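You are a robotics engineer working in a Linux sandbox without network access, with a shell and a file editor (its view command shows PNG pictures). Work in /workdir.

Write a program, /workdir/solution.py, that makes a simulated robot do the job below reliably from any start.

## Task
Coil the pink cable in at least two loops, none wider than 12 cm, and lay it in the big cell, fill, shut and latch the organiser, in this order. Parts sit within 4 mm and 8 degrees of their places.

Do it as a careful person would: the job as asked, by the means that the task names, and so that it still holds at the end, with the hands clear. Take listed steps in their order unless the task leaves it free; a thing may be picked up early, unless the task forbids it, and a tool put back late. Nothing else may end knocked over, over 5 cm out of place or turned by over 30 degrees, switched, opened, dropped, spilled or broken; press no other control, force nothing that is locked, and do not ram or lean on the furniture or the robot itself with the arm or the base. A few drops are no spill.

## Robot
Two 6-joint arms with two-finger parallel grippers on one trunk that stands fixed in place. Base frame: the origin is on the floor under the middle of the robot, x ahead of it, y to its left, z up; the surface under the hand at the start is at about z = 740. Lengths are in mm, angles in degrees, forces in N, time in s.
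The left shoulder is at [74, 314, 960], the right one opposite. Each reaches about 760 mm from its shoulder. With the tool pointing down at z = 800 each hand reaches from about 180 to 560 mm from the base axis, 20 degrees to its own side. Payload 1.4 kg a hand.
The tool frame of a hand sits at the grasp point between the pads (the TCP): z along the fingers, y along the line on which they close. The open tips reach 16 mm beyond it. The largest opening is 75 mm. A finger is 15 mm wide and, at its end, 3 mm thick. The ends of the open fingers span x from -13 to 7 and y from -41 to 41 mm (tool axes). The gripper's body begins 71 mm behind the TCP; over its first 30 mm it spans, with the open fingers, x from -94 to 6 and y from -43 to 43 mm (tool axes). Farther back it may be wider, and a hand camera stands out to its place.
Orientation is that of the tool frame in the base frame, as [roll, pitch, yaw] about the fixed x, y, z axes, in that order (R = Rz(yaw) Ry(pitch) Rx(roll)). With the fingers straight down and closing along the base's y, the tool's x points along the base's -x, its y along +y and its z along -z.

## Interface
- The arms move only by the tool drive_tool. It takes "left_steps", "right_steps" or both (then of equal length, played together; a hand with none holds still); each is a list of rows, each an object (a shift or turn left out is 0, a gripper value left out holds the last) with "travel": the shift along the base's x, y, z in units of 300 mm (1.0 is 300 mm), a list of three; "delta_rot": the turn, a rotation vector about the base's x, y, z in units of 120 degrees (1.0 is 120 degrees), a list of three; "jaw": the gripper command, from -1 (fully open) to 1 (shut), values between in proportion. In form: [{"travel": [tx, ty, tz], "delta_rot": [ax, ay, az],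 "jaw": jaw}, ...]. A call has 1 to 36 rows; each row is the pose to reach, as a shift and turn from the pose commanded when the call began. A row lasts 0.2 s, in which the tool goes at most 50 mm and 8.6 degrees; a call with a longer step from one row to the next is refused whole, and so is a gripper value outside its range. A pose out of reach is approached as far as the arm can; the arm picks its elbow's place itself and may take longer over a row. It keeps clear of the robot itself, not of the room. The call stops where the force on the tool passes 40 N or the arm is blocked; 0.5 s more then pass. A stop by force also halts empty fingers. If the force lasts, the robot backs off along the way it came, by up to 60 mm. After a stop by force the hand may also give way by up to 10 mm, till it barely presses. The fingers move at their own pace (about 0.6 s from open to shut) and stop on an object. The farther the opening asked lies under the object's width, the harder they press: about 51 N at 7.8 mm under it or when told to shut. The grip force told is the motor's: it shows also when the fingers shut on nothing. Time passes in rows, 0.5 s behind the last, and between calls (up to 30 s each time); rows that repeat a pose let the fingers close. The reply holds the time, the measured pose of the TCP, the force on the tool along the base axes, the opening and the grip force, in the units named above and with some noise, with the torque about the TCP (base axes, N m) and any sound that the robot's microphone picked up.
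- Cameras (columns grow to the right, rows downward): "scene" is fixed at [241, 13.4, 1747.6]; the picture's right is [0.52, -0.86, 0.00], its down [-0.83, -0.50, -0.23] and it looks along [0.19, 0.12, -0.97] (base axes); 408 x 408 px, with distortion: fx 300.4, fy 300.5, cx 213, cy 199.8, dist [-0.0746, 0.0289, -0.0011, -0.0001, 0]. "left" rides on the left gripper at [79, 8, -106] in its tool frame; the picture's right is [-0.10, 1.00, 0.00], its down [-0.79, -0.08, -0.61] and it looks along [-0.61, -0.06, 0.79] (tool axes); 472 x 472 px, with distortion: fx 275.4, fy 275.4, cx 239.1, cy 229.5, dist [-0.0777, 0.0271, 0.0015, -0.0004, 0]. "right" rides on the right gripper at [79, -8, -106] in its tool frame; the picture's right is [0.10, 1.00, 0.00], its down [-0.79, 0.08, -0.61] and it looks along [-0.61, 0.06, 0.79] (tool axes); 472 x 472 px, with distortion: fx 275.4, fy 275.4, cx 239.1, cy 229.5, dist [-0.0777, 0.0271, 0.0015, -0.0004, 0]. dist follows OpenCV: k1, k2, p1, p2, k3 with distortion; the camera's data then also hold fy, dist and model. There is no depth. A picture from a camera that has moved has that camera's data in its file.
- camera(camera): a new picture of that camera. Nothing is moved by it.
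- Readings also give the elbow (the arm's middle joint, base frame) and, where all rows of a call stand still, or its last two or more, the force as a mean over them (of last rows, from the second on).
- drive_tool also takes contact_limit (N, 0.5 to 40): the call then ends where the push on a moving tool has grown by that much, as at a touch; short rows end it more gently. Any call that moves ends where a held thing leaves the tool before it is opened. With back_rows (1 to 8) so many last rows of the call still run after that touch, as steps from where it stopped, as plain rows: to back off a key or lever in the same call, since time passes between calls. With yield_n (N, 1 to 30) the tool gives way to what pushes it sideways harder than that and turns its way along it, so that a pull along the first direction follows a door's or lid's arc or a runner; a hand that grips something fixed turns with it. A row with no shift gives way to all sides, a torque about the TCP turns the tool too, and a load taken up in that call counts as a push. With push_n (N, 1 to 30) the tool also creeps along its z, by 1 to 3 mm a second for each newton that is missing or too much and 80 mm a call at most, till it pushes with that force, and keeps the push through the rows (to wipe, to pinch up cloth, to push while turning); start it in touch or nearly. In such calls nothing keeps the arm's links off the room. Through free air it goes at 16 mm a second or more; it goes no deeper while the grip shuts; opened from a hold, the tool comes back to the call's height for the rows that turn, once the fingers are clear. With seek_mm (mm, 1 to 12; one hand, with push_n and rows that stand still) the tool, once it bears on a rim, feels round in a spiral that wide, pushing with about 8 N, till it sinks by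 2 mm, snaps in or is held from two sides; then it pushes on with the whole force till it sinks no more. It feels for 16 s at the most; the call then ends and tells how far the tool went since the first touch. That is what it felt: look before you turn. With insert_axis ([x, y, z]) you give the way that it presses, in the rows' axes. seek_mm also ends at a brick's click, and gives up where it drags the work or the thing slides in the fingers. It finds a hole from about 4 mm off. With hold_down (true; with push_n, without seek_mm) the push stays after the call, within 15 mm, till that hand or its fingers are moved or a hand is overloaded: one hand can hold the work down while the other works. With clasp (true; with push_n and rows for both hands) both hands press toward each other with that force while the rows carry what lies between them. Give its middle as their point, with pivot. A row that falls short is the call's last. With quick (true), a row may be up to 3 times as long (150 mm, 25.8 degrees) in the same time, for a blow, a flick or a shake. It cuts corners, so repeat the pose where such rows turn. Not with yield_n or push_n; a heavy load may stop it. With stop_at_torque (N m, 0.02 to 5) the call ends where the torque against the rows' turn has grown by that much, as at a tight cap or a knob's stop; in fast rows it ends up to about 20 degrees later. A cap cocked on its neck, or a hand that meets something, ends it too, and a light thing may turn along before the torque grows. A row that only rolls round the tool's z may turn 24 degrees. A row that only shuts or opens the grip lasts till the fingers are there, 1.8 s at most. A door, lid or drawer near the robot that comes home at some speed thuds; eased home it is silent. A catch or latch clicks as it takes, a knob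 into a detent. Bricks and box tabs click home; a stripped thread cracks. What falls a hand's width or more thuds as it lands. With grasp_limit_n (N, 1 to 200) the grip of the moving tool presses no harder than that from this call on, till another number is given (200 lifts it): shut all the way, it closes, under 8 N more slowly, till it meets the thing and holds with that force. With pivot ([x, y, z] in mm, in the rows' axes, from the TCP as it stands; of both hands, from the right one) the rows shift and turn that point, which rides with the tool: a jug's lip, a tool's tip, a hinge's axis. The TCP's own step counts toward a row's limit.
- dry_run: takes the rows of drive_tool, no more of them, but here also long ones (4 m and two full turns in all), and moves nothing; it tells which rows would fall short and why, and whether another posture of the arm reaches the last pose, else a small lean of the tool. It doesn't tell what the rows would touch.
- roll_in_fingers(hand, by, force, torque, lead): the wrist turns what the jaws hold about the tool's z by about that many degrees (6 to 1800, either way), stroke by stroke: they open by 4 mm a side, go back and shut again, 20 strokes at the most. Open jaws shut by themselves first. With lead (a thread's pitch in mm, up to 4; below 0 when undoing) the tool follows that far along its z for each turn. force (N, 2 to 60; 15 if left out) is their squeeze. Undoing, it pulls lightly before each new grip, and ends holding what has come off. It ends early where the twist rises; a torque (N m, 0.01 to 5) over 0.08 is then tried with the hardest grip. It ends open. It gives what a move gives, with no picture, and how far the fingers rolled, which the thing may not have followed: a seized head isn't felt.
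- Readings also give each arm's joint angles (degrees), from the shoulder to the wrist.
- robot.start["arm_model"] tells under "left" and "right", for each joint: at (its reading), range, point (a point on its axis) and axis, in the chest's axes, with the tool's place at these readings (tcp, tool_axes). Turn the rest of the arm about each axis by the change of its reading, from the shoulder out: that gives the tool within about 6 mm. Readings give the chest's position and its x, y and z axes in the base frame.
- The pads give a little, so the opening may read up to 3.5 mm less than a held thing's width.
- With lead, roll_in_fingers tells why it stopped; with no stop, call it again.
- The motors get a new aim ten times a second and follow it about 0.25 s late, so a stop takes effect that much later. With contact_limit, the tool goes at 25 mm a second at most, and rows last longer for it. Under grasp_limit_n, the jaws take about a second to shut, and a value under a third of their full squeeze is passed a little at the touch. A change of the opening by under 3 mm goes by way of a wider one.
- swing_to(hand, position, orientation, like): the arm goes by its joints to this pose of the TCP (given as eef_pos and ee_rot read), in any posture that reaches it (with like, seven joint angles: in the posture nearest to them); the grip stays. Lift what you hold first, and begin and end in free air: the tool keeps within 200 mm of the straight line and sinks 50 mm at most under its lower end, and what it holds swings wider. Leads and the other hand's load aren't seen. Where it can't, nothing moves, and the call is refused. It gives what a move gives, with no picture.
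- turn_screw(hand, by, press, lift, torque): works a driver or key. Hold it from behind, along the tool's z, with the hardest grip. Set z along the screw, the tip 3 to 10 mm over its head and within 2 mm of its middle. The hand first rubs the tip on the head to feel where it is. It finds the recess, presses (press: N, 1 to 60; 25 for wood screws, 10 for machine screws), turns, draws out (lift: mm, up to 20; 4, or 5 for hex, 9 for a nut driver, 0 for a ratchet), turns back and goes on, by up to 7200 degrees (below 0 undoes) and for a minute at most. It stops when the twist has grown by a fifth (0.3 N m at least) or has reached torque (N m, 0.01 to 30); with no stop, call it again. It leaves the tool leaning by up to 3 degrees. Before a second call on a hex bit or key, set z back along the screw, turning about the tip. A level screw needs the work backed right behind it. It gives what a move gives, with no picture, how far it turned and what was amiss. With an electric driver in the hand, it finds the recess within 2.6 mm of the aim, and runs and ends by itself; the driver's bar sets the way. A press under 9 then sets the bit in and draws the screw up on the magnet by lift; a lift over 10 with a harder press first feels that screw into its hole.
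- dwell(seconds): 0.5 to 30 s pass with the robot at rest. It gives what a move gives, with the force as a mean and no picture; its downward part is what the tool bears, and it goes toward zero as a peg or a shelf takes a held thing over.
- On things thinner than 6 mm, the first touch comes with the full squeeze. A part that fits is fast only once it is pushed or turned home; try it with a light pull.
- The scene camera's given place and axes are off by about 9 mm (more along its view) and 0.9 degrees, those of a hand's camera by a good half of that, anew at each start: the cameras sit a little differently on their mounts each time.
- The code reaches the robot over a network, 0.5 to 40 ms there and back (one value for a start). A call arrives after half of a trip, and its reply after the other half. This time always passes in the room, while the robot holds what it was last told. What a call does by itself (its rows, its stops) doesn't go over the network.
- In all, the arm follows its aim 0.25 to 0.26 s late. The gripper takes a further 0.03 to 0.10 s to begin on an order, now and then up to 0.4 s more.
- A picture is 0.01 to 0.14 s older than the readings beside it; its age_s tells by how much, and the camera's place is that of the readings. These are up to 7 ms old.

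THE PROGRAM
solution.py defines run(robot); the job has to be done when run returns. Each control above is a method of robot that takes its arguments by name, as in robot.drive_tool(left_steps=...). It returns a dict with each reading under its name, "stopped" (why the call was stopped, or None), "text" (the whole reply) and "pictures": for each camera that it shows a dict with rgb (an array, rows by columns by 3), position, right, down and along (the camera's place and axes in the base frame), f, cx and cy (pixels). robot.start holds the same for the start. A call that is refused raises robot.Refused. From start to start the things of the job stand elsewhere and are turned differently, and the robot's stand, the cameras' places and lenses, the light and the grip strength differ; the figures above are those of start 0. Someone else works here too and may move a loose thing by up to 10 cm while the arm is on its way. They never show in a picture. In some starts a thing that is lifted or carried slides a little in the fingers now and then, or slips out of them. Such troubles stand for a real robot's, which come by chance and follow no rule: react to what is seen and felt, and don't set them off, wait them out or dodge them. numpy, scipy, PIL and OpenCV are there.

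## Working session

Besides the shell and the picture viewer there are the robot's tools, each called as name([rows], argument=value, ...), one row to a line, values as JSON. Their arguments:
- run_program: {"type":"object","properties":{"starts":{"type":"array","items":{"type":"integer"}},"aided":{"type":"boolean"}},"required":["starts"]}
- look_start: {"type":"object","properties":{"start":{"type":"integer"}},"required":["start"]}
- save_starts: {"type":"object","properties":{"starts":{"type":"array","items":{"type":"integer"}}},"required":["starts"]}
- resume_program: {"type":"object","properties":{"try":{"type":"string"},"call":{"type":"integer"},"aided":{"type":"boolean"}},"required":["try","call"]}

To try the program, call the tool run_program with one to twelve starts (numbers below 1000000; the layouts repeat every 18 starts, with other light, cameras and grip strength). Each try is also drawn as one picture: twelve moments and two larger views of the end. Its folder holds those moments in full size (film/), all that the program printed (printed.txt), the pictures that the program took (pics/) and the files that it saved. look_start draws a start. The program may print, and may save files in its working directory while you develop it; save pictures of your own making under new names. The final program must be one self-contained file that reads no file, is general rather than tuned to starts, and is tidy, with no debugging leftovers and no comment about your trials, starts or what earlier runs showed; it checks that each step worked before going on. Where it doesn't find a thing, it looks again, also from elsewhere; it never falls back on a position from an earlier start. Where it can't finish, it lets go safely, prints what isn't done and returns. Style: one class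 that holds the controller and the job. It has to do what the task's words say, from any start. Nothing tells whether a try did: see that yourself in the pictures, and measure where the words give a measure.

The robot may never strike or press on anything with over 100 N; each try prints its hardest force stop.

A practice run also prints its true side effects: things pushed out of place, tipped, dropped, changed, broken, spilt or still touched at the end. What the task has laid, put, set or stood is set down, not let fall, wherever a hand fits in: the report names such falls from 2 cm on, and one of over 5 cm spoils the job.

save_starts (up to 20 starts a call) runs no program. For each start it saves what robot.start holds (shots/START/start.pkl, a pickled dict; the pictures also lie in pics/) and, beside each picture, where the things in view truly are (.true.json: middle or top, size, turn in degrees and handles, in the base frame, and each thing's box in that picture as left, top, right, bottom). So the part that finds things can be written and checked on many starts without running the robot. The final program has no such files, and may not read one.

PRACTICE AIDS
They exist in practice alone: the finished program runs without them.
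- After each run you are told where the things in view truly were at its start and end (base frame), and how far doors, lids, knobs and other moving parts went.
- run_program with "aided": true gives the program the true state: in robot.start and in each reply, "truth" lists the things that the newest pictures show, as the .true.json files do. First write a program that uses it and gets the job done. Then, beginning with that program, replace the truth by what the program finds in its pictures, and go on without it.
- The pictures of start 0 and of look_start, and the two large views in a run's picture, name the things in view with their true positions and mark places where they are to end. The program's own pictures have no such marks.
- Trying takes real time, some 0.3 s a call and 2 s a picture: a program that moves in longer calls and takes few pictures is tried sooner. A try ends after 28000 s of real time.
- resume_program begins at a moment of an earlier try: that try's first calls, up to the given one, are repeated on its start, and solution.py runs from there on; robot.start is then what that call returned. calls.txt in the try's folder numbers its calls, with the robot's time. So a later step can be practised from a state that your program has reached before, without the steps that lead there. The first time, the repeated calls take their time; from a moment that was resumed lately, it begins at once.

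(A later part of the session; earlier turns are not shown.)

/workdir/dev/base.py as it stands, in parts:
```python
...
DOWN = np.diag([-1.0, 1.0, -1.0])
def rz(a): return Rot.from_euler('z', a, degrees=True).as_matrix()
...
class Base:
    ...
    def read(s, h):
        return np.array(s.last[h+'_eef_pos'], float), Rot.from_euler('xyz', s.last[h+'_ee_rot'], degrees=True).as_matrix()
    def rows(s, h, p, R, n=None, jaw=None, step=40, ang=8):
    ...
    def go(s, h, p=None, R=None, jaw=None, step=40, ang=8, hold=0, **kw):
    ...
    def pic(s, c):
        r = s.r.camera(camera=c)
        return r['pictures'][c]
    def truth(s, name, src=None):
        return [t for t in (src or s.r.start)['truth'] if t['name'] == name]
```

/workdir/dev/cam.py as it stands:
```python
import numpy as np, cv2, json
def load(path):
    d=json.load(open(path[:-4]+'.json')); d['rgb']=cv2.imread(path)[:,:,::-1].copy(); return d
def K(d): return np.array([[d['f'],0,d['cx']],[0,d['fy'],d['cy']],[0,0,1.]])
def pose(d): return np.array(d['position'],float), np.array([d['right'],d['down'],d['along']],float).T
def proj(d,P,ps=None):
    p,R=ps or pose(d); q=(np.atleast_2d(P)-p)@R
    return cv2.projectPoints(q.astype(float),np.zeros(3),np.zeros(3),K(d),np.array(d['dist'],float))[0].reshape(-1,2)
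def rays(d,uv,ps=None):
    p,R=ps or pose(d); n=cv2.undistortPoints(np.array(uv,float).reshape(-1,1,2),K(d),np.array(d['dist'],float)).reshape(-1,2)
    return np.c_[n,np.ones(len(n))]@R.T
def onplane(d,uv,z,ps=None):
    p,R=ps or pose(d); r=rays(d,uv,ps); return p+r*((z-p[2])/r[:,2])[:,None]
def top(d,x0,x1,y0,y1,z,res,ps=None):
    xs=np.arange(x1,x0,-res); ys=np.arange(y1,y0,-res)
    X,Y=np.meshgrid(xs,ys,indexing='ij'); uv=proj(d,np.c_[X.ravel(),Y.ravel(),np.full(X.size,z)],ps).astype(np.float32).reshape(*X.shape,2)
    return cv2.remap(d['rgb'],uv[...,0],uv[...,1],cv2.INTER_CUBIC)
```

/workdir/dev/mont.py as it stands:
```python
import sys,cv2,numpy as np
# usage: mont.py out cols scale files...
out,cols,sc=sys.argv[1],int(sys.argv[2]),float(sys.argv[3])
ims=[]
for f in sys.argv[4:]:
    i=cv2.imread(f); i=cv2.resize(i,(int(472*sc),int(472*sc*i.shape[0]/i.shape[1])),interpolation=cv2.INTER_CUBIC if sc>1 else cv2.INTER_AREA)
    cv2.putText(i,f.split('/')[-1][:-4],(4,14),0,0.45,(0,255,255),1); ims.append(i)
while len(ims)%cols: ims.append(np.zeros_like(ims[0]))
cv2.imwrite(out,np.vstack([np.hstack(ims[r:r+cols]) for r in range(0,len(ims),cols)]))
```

View /workdir/v/a.png

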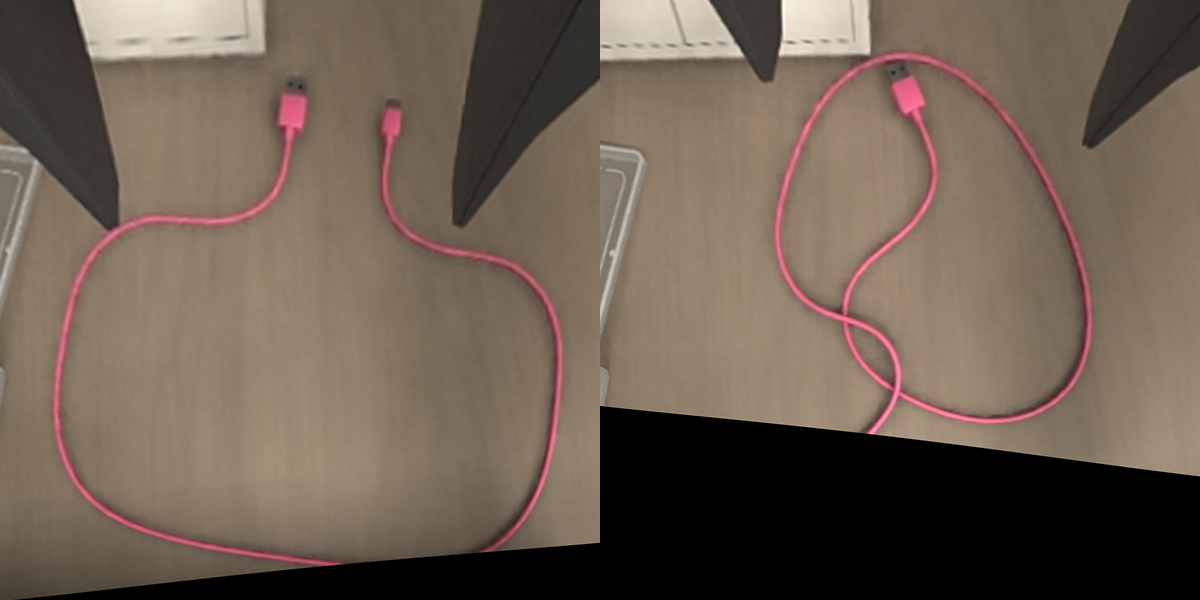

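```bash
cd /workdir; cat >> dev/base.py <<'EOF'
    def both(s, pl, Rl, pr, Rr, step=25, ang=6, hold=0):
        n = max(len(s.rows('left', pl, Rl, step=step, ang=ang)), len(s.rows('right', pr, Rr, step=step, ang=ang)))
        a, b = s.rows('left', pl, Rl, n=n), s.rows('right', pr, Rr, n=n)
        s.last = s.r.drive_tool(left_steps=a+[a[-1]]*hold, right_steps=b+[b[-1]]*hold)
        s.cmd = {'left': (np.array(pl, float), Rl), 'right': (np.array(pr, float), Rr)}
        print('both', [(np.round(s.read(h)[0]-s.cmd[h][0],1), s.last[h+'_ft_force'], s.last[h+'_grip_width']) for h in ('left','right')], s.last['stopped'], [l for l in s.last['text'].split('\n') if 'out of reach' in l])
        if s.last['stopped'] or 'out of reach' in s.last['text']:
            s.cmd = {h: s.read(h) for h in ('left', 'right')}
    def grab(s, h, g, R):
        s.go(h, [g[0], g[1], 800], R, jaw=0, hold=1)
        s.go(h, [g[0], g[1], 748], R, step=15, hold=1)
        s.go(h, jaw=1, hold=3)
EOF
cat dev/base.py > solution.py; cat >> solution.py <<'EOF'

def run(robot):
    s = Base(robot)
    def plug(name, src=None):
        w = s.truth(name, src)[0]
        yaw = (w['yaw']+90+90)%180-90
        return np.array(w['centre']) - 5*(rz(yaw)@[1,0,0]), rz(yaw)@DOWN
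    g, R = plug('wide pink plug')
    s.go('right', [300, -130, 960], DOWN); s.pic('right')
    s.grab('right', g, R)
    s.go('right', [g[0], g[1], 790], R)
    s.go('right', [430, -20, 790], rz(-10)@DOWN, step=20)
    s.go('right', [430, -20, 750], step=20)
    s.go('right', jaw=-0.3, hold=3)
    s.go('right', [400, -100, 880])
    r = robot.camera(camera='right')
    g, R = plug('wide pink plug', r)
    g2, R2 = plug('small pink plug', r)
    s.go('right', [350, -300, 900], DOWN)
    s.go('left', [350, 100, 900], DOWN)
    s.grab('left', g, R)
    s.go('left', [g[0], g[1], 850], R)
    s.go('left', [380, 150, 850], rz(40)@DOWN, step=20)
    s.pic('right')
    r = robot.camera(camera='right')
    g2, R2 = plug('small pink plug', r)
    s.grab('right', g2, R2)
    s.go('right', [g2[0], g2[1], 850], R2)
    s.both([350,380,900], rz(90)@DOWN, [350,-380,900], rz(-90)@DOWN); s.pic('scene')
    for y in (430,445,455,465,475):
        s.both([350,y,900], rz(90)@DOWN, [350,-y,900], rz(-90)@DOWN, step=8, hold=2)
    s.pic('scene')
    robot.dwell(seconds=10)
    s.both([350,350,900], rz(90)@DOWN, [350,-350,900], rz(-90)@DOWN); s.pic('scene')
    s.both([420,0,800], rz(20)@DOWN, [420,-400,800], rz(-20)@DOWN); s.pic('scene')
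    s.both([420,0,752], rz(20)@DOWN, [420,-400,752], rz(-20)@DOWN)
    s.go('left', jaw=-0.5, hold=3); s.go('right', jaw=-0.5, hold=3)
    s.both([420,0,900], rz(20)@DOWN, [420,-400,900], rz(-20)@DOWN)
    s.both([300,300,900], DOWN, [320,-200,980], DOWN); s.pic('scene'); s.pic('right')
    print(' '*1500)
EOF
```

```text
(no output)
```

run_program(starts=[13], aided=true)

```text
start 13: the program ran to its end; ended at 67 s after 44 calls; force stops 0; side effects: none; picture: runs/006_start13/film.png
truly, at the start (base frame, mm): pink cable middle [277.0, -136.0, 742.0]; big cell top [363.0, 90.0, 742.0], turned -100.0 degrees; guest cable organiser middle [366.0, 123.0, 753.0], turned -100.0 degrees; strapped white cable middle [410.0, 183.0, 752.0], turned -100.0 degrees; strapped white cable middle [439.0, 411.0, 750.0], turned 117.0 degrees; small pink plug middle [364.0, -117.0, 743.0], turned -127.0 degrees; wide pink plug middle [401.0, -70.0, 744.0], turned -127.0 degrees; organiser lid middle [497.0, 101.0, 751.0], turned to 188.4 degrees (shut 0.0, open 200.0)
truly, at the end (base frame, mm): pink cable middle [350.0, -74.0, 756.0]; big cell top [356.0, 105.0, 742.0], turned -100.0 degrees; guest cable organiser middle [360.0, 138.0, 753.0], turned -100.0 degrees; strapped white cable middle [405.0, 197.0, 752.0], turned -100.0 degrees; strapped white cable middle [439.0, 411.0, 750.0], turned 117.0 degrees; organiser lid middle [490.0, 115.0, 751.0], turned to 188.4 degrees (shut 0.0, open 200.0); wide pink plug middle [419.0, -24.0, 750.0], turned 52.0 degrees; small pink plug middle [425.0, -390.0, 744.0], turned 173.0 degrees; leaflet middle [719.0, 193.0, 873.0], turned -75.0 degrees
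truly, parts that move: organiser lid turns from 0 (shut) to 200 (open) degrees: 188.4 at the start, 188.4 to 188.4 on the way, 188.4 at the end; right organiser latch turns from 0 (shut) to 110 (open) degrees: 88 at the start, 88 to 88 on the way, 88 at the end; left organiser latch turns from 0 (shut) to 110 (open) degrees: 88 at the start, 88 to 88 on the way, 88 at the end
ray([-0.5,  6. ,  0.1]), [-2.0, 0.6, 0.0], 9.9)] None []
both [(array([ -0.9, -19.7,  12.3]), [-1.7, -4.7, -0.5], 14.4), (array([-3.1, 13.2,  0.4]), [-1.4, 4.1, -1.5], 9.9)] None []
both [(array([ 3.5, -7.5, 10.4]), [2.2, -0.2, 0.2], 14.4), (array([ 0.5,  1.4, -1. ]), [2.6, -1.8, 0.8], 9.9)] None []
both [(array([ 4.2, -5.6, 15.8]), [-4.3, 3.2, -0.1], 14.4), (array([-2.3, -0.1,  2.4]), [-2.5, 0.8, 0.1], 9.9)] None []
both [(array([ 8.3, -9.9, 28.6]), [0.4, -0.8, 3.9], 14.4), (array([ 3. , -1.8,  3.9]), [-0.6, -0.1, 0.7], 9.9)] None []
left cmd [420.   0. 752.] err [ 10.7 -14.4  30. ] rot [-3.1 -3.2  0.2] F [0.0, -0.5, 4.9] w 56.2 None t 59.8
right cmd [ 420. -400.  752.] err [4.8 0.5 4.2] rot [ 0.4 -0.9 -0.1] F [1.6, 0.2, 2.0] w 56.2 None t 61.5
both [(array([ 3.7, -7.7, 16.4]), [-5.1, 3.2, -0.9], 56.2), (array([-2.5,  2.4, -6.1]), [0.1, 0.5, -1.2], 56.2)] None []
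both [(array([ 4.7, -6.8, 12.6]), [1.4, -0.9, 1.3], 56.2), (array([-0.7, -0.6, -5.3]), [-0.7, -0.2, -1.3], 56.2)] None []
```

```bash
cd /workdir; R=$(ls -d runs/* | tail -1); grep both $R/printed.txt | cut -c1-300; python3 dev/mont.py v/a.png 3 0.9 $(ls $R/pics/*scene.png | tail -5) $(ls $R/pics/*right.png | sed -n '2p;3p;4p;$p')
```

```text
both [(array([ 0.3, -8.3,  7.6]), [-0.1, 0.2, -1.4], 14.4), (array([-1.2,  1.3, -2.4]), [-1.2, 0.6, -1.2], 9.9)] None []
both [(array([ 2.5, -7.3, 12.9]), [-1.8, -1.0, -0.3], 14.4), (array([-0.4,  2.3, -0.1]), [-1.3, 1.6, -0.5], 9.9)] None []
both [(array([ 2.3, -7.3, 12.8]), [-2.1, -1.3, -1.1], 14.4), (array([-0.6,  1.4, -0.5]), [-1.7, 1.5, 0.2], 9.9)] None []
both [(array([ 1.6, -8.4, 13.4]), [-0.9, -1.8, -0.6], 14.4), (array([ 0.2,  1.8, -0.8]), [-0.6, 1.0, -0.6], 9.9)] None []
both [(array([  1.1, -11.6,  12.9]), [-1.3, -2.4, -1.0], 14.4), (array([-0.5,  6. ,  0.1]), [-2.0, 0.6, 0.0], 9.9)] None []
both [(array([ -0.9, -19.7,  12.3]), [-1.7, -4.7, -0.5], 14.4), (array([-3.1, 13.2,  0.4]), [-1.4, 4.1, -1.5], 9.9)] None []
both [(array([ 3.5, -7.5, 10.4]), [2.2, -0.2, 0.2], 14.4), (array([ 0.5,  1.4, -1. ]), [2.6, -1.8, 0.8], 9.9)] None []
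both [(array([ 4.2, -5.6, 15.8]), [-4.3, 3.2, -0.1], 14.4), (array([-2.3, -0.1,  2.4]), [-2.5, 0.8, 0.1], 9.9)] None []
both [(array([ 8.3, -9.9, 28.6]), [0.4, -0.8, 3.9], 14.4), (array([ 3. , -1.8,  3.9]), [-0.6, -0.1, 0.7], 9.9)] None []
both [(array([ 3.7, -7.7, 16.4]), [-5.1, 3.2, -0.9], 56.2), (array([-2.5,  2.4, -6.1]), [0.1, 0.5, -1.2], 56.2)] None []
both [(array([ 4.7, -6.8, 12.6]), [1.4, -0.9, 1.3], 56.2), (array([-0.7, -0.6, -5.3]), [-0.7, -0.2, -1.3], 56.2)] None []
```

View /workdir/v/a.png

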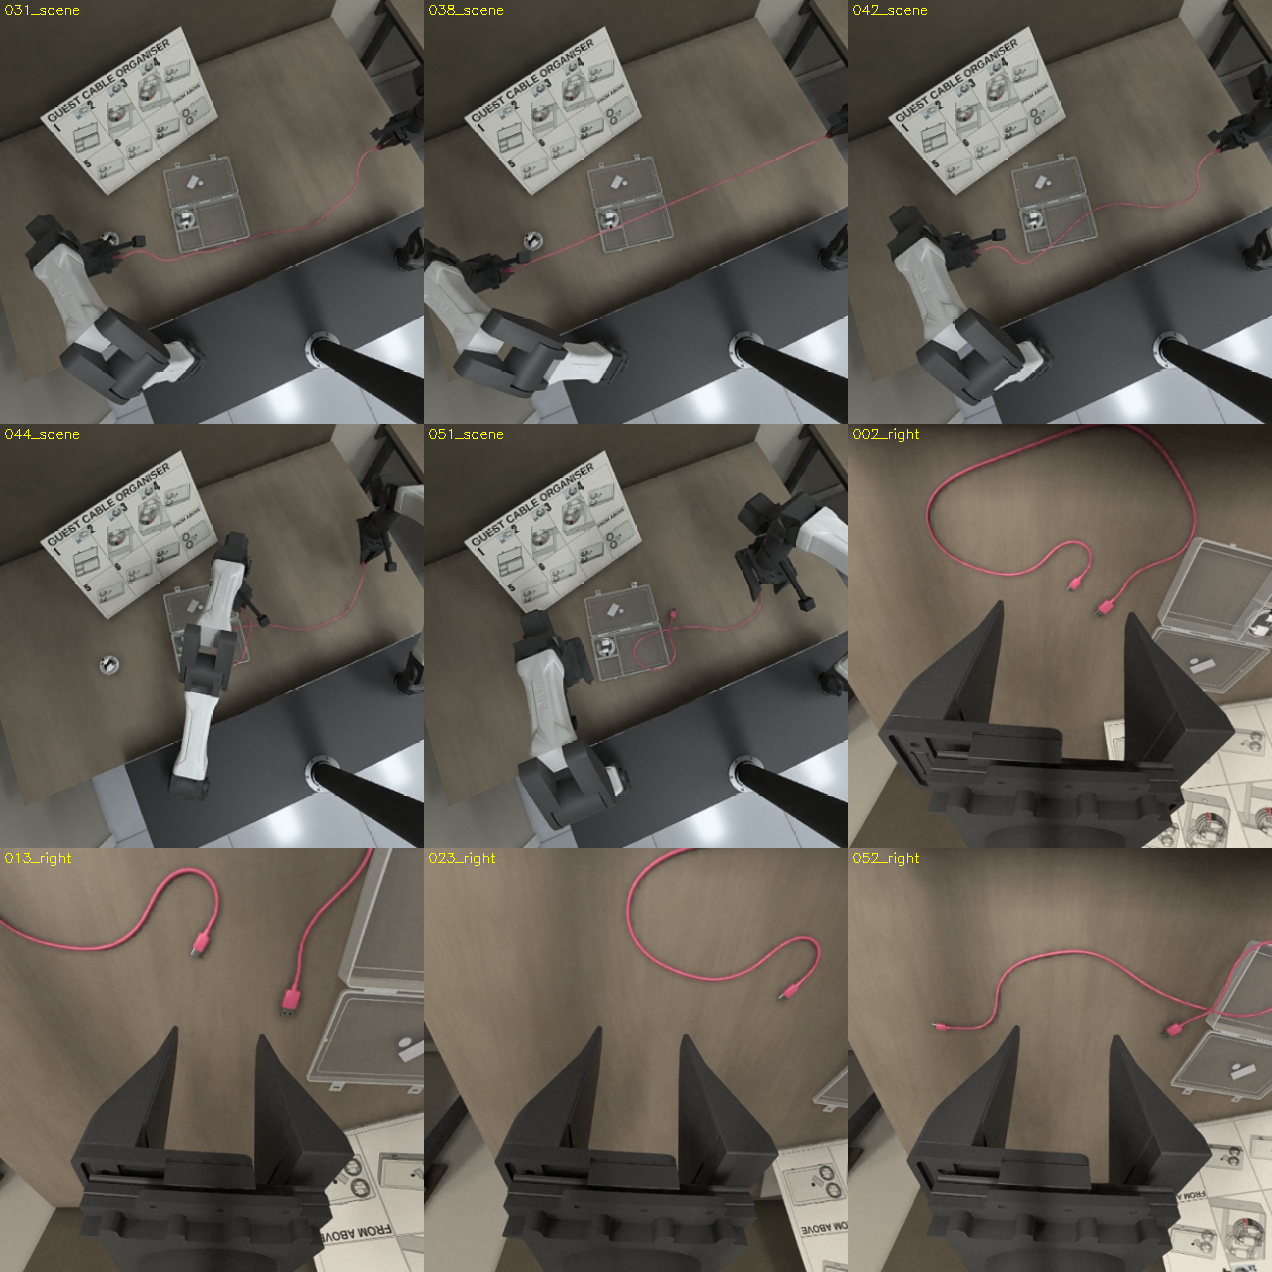

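```bash
cd /workdir; ls dev runs; python3 - <<'EOF'
import sys; sys.path.insert(0,'dev')
from cam import *
ims=[]
for f in ['002','023','052']:
    d=load(f'runs/006_start13/pics/{f}_right.png'); ims.append(top(d,180,540,-440,20,742,1.0))
cv2.imwrite('v/a.png',np.hstack(ims)[:,:,::-1])
EOF
ls $(python3 -c "import mujoco,os;print(os.path.dirname(mujoco.__file__))")/plugin
```

```text
dev:
base.py
cam.py
kin.py
mont.py
trace.py

runs:
002_start4
003_start1
004_start1
005_start1
006_start13
libactuator.so
libelasticity.so
libsdf_plugin.so
libsensor.so
```

View /workdir/v/a.png

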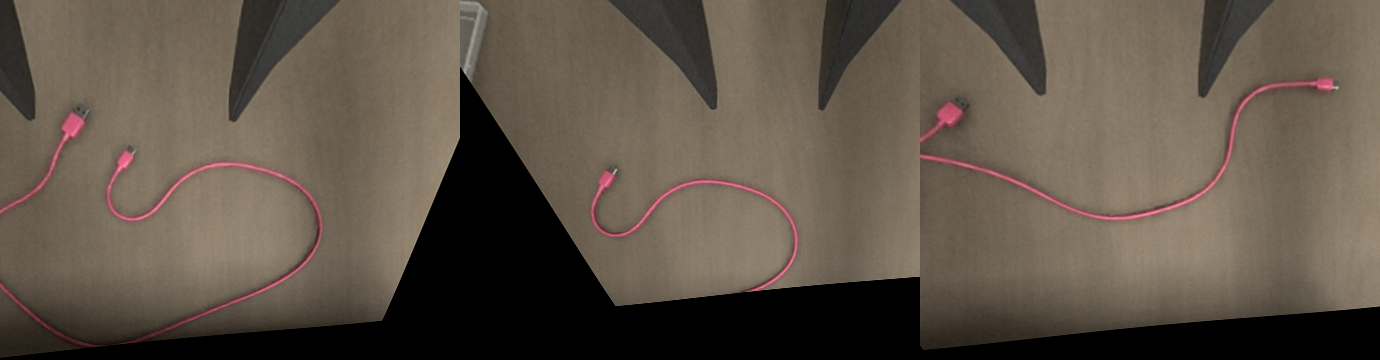

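```bash
cd /workdir; sed -n '30,52p' runs/006_start13/calls.txt | tr '\n' ';'; cat dev/base.py > solution.py; cat >> solution.py <<'EOF'

def run(robot):
    s = Base(robot)
    for i in range(3): robot.dwell(seconds=30)
    s.both([350,350,900], rz(90)@DOWN, [350,-350,900], rz(-90)@DOWN); s.pic('scene')
    s.both([330,-40,860], rz(30)@DOWN, [400,-600,860], rz(-60)@DOWN)
    s.both([330,-40,755], rz(30)@DOWN, [400,-600,755], rz(-60)@DOWN)
    s.go('left', jaw=-0.2, hold=3); s.go('right', jaw=-0.5, hold=3)
    s.both([330,-40,900], rz(30)@DOWN, [400,-600,900], rz(-60)@DOWN)
    s.both([300,300,900], DOWN, [320,-450,980], DOWN); s.pic('scene'); s.pic('right')
    s.go('right', [320,-200,980]); s.pic('right')
    print(' '*1500)
EOF
```

```text
30 40.2 s drive_tool;31 41.5 s drive_tool;32 41.6 s camera;33 52.1 s dwell;34 53.7 s drive_tool;35 53.7 s camera;36 57.2 s drive_tool;37 57.3 s camera;38 58.2 s drive_tool;39 59.8 s drive_tool;40 61.5 s drive_tool;41 63.5 s drive_tool;42 66.6 s drive_tool;43 66.6 s camera;44 66.7 s camera;
```

resume_program(try="006_start13", call=37)

```text
start 13: the program ran to its end; ended at 168 s after 15 calls; force stops 0; side effects: none; picture: runs/007_start13/film.png
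truly, at the start (base frame, mm): pink cable middle [277.0, -136.0, 742.0]; big cell top [363.0, 90.0, 742.0], turned -100.0 degrees; guest cable organiser middle [366.0, 123.0, 753.0], turned -100.0 degrees; strapped white cable middle [410.0, 183.0, 752.0], turned -100.0 degrees; strapped white cable middle [439.0, 411.0, 750.0], turned 117.0 degrees; small pink plug middle [364.0, -117.0, 743.0], turned -127.0 degrees; wide pink plug middle [401.0, -70.0, 744.0], turned -127.0 degrees; organiser lid middle [497.0, 101.0, 751.0], turned to 188.4 degrees (shut 0.0, open 200.0)
truly, at the end (base frame, mm): pink cable middle [344.0, -235.0, 741.0]; big cell top [363.0, 90.0, 742.0], turned -100.0 degrees; guest cable organiser middle [366.0, 123.0, 753.0], turned -100.0 degrees; strapped white cable middle [410.0, 183.0, 752.0], turned -100.0 degrees; strapped white cable middle [439.0, 411.0, 750.0], turned 117.0 degrees; wide pink plug middle [370.0, -51.0, 750.0], turned 94.0 degrees; organiser lid middle [497.0, 101.0, 751.0], turned to 188.4 degrees (shut 0.0, open 200.0); leaflet middle [719.0, 193.0, 873.0], turned -75.0 degrees
truly, parts that move: organiser lid turns from 0 (shut) to 200 (open) degrees: 188.4 at the start, 188.4 to 188.4 on the way, 188.4 at the end
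both [(array([-3. , -0.8, -6.4]), [-0.7, -0.4, -0.6], 14.4), (array([ 5. ,  0.7, -4. ]), [1.4, 0.1, -0.9], 9.9)] None []
both [(array([ 1.2, -0.7, -0.2]), [-2.0, 2.0, 0.5], 14.4), (array([4. , 1.6, 1.9]), [-4.5, 3.9, 0.1], 9.9)] None []
both [(array([ 2.5, -4.4,  4.3]), [0.8, 0.7, 5.8], 14.4), (array([5.5, 0.2, 6.5]), [2.3, -1.8, 0.0], 9.9)] None []
left cmd [330. -40. 755.] err [  7.2 -13.3   5.8] rot [-2.8 -0.9 -0.3] F [1.0, -0.8, 4.3] w 45.2 None t 159.3
right cmd [ 400. -600.  755.] err [3.5 0.7 2.2] rot [-0.6 -0.4  0.2] F [0.7, -0.6, 0.2] w 56.6 None t 161.1
both [(array([ -2.4,  -0.1, -10.4]), [0.3, 0.3, -1.0], 45.2), (array([12.8, -6.9, -1.2]), [-4.5, 3.6, -1.6], 56.6)] None []
both [(array([ 0.7, -1.9, -4.2]), [1.9, 0.3, 0.1], 45.2), (array([ 4. , -1.8, -5. ]), [1.3, -0.4, 0.4], 56.6)] None []
right cmd [ 320. -200.  980.] err [ 2.4 -1.  -2.1] rot [ 0.6 -0.2  0.2] F [-3.1, -1.4, -1.2] w 56.6 None t 168.3
```

```bash
cd /workdir; R=$(ls -d runs/* | tail -1); echo $R; ls $R/pics/*.png; python3 - $R <<'EOF'
import sys,glob; sys.path.insert(0,'dev')
from cam import *
ims=[]
for f in sorted(glob.glob(sys.argv[1]+'/pics/*right.png'))[-2:]:
    d=load(f); ims.append(top(d,140,540,-660,20,742,1.0))
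cv2.imwrite('v/a.png',np.hstack(ims)[:,:,::-1])
EOF
```

```text
runs/007_start13
runs/007_start13/pics/047_scene.png
runs/007_start13/pics/055_scene.png
runs/007_start13/pics/063_scene.png
runs/007_start13/pics/064_right.png
runs/007_start13/pics/066_right.png
```

View /workdir/v/a.png

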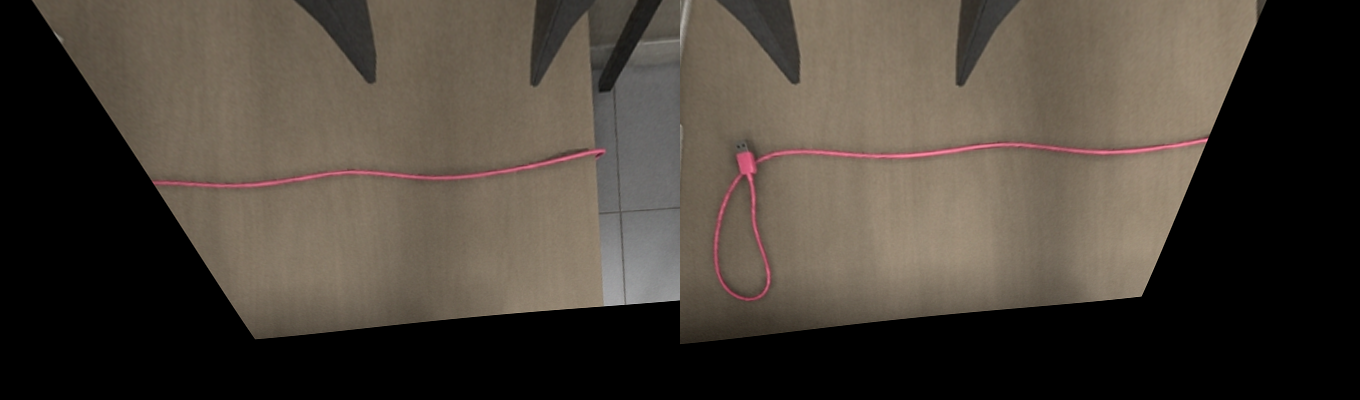

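```bash
cd /workdir
python3 dev/mont.py v/a.png 3 1.1 runs/007_start13/pics/0{47,55,63}_scene.png
```

```text
(no output)
```

View /workdir/v/a.png

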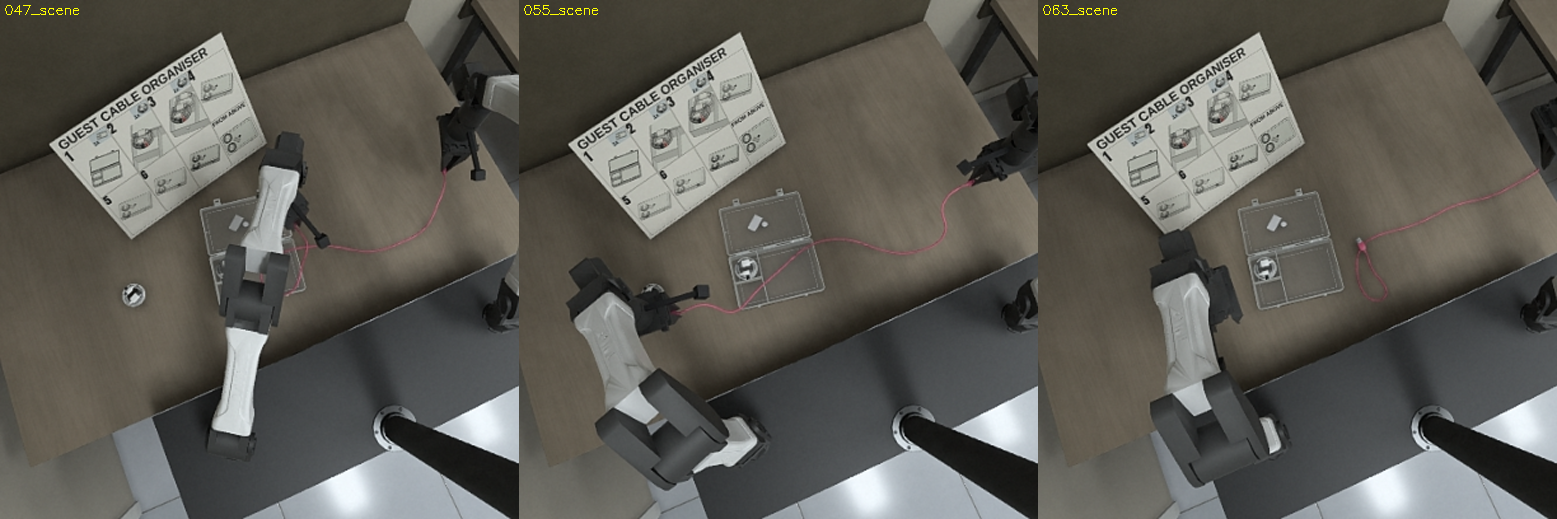

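```bash
cd /workdir; sed -n '23,28p' runs/006_start13/calls.txt | tr '\n' ';'; cat dev/base.py > solution.py; cat >> solution.py <<'EOF'

def run(robot):
    s = Base(robot)
    def slack():
        s.both([300,250,980], rz(90)@DOWN, [300,-250,980], rz(-90)@DOWN, hold=5); s.pic('right'); s.pic('left'); s.pic('scene')
    slack()
    for T in (0, 0, 15, 60):
        s.both([300,460,950], rz(90)@DOWN, [300,-460,950], rz(-90)@DOWN, step=40)
        while T > 0:
            robot.dwell(seconds=min(T,30)); T -= 30
        slack()
    robot.dwell(seconds=30); slack()
    print(' '*1500)
EOF
```

```text
23 29.8 s drive_tool;24 30.9 s drive_tool;25 33.8 s drive_tool;26 33.8 s camera;27 36.2 s drive_tool;28 37.5 s drive_tool;
```

resume_program(try="006_start13", call=26)

```text
start 13: the program ran to its end; ended at 167 s after 32 calls; force stops 0; side effects: guest lead a is still touched; guest lead c is still touched; picture: runs/008_start13/film.png
truly, at the start (base frame, mm): pink cable middle [277.0, -136.0, 742.0]; big cell top [363.0, 90.0, 742.0], turned -100.0 degrees; guest cable organiser middle [366.0, 123.0, 753.0], turned -100.0 degrees; strapped white cable middle [410.0, 183.0, 752.0], turned -100.0 degrees; strapped white cable middle [439.0, 411.0, 750.0], turned 117.0 degrees; small pink plug middle [364.0, -117.0, 743.0], turned -127.0 degrees; wide pink plug middle [401.0, -70.0, 744.0], turned -127.0 degrees; organiser lid middle [497.0, 101.0, 751.0], turned to 188.4 degrees (shut 0.0, open 200.0)
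truly, at the end (base frame, mm): pink cable middle [268.0, -7.0, 830.0]; big cell top [363.0, 90.0, 742.0], turned -100.0 degrees; guest cable organiser middle [366.0, 123.0, 753.0], turned -100.0 degrees; strapped white cable middle [410.0, 183.0, 752.0], turned -100.0 degrees; strapped white cable middle [439.0, 411.0, 750.0], turned 117.0 degrees; small pink plug middle [304.0, -247.0, 966.0], turned 176.0 degrees; wide pink plug middle [302.0, 261.0, 972.0], turned -3.0 degrees; organiser lid middle [497.0, 101.0, 751.0], turned to 188.4 degrees (shut 0.0, open 200.0); leaflet middle [719.0, 193.0, 873.0], turned -75.0 degrees
truly, parts that move: organiser lid turns from 0 (shut) to 200 (open) degrees: 188.4 at the start, 188.4 to 188.4 on the way, 188.4 at the end
 4.1,  1.5]), [-1.1, 3.0, -0.1], 9.9)] None []
both [(array([2.7, 1.3, 1.3]), [1.1, 0.0, 0.0], 14.4), (array([ 1.6, -0.9,  0. ]), [1.2, -0.3, -0.4], 9.9)] None []
both [(array([ 0.6, -4.5,  3.6]), [-2.1, -2.8, -0.2], 14.4), (array([-1.3,  3.1,  1.4]), [-2.6, 2.6, -1.9], 9.9)] None []
both [(array([3. , 2.1, 1.5]), [0.0, 0.5, -1.0], 14.4), (array([ 1.7, -0.2, -0.3]), [0.4, -1.0, 0.4], 9.9)] None []
both [(array([ 0.4, -2.6,  5.2]), [-2.0, -2.2, -1.3], 14.4), (array([-1. ,  5.7,  1.9]), [-1.7, 2.4, -1.0], 9.9)] None []
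both [(array([3.4, 1. , 1. ]), [0.2, 1.2, -0.5], 14.4), (array([ 2.2, -0.6, -1.3]), [-0.2, -0.3, -0.1], 9.9)] None []
both [(array([-1.9, -2.2,  4.3]), [-2.1, -3.1, -0.4], 14.4), (array([-3.1,  4.9,  2.3]), [-1.6, 2.6, -1.9], 9.9)] None []
both [(array([3.7, 1.2, 0.9]), [-0.3, 0.1, -1.2], 14.4), (array([ 1.4,  0.3, -2.1]), [0.7, -0.6, -0.5], 9.9)] None []
both [(array([4.6, 1.4, 2.3]), [-0.5, 0.7, -0.6], 14.4), (array([ 1.7,  0.4, -1. ]), [0.8, -0.7, -0.1], 9.9)] None []
```

```bash
cd /workdir; R=$(ls -d runs/* | tail -1); echo $R; grep both $R/printed.txt | cut -c1-200; python3 dev/mont.py v/a.png 6 0.55 $(ls $R/pics/*right.png | tail -6) $(ls $R/pics/*left.png | tail -6)  $(ls $R/pics/*scene.png | tail -6)
```

```text
runs/008_start13
both [(array([2.2, 3. , 0.8]), [-0.1, -0.2, -0.7], 14.4), (array([ 0.5, -1.4, -2. ]), [-0.3, 0.0, -0.6], 9.9)] None []
both [(array([ 0. , -3. ,  4.9]), [-1.7, -2.2, -1.1], 14.4), (array([-2.9,  4.1,  1.5]), [-1.1, 3.0, -0.1], 9.9)] None []
both [(array([2.7, 1.3, 1.3]), [1.1, 0.0, 0.0], 14.4), (array([ 1.6, -0.9,  0. ]), [1.2, -0.3, -0.4], 9.9)] None []
both [(array([ 0.6, -4.5,  3.6]), [-2.1, -2.8, -0.2], 14.4), (array([-1.3,  3.1,  1.4]), [-2.6, 2.6, -1.9], 9.9)] None []
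both [(array([3. , 2.1, 1.5]), [0.0, 0.5, -1.0], 14.4), (array([ 1.7, -0.2, -0.3]), [0.4, -1.0, 0.4], 9.9)] None []
both [(array([ 0.4, -2.6,  5.2]), [-2.0, -2.2, -1.3], 14.4), (array([-1. ,  5.7,  1.9]), [-1.7, 2.4, -1.0], 9.9)] None []
both [(array([3.4, 1. , 1. ]), [0.2, 1.2, -0.5], 14.4), (array([ 2.2, -0.6, -1.3]), [-0.2, -0.3, -0.1], 9.9)] None []
both [(array([-1.9, -2.2,  4.3]), [-2.1, -3.1, -0.4], 14.4), (array([-3.1,  4.9,  2.3]), [-1.6, 2.6, -1.9], 9.9)] None []
both [(array([3.7, 1.2, 0.9]), [-0.3, 0.1, -1.2], 14.4), (array([ 1.4,  0.3, -2.1]), [0.7, -0.6, -0.5], 9.9)] None []
both [(array([4.6, 1.4, 2.3]), [-0.5, 0.7, -0.6], 14.4), (array([ 1.7,  0.4, -1. ]), [0.8, -0.7, -0.1], 9.9)] None []
```

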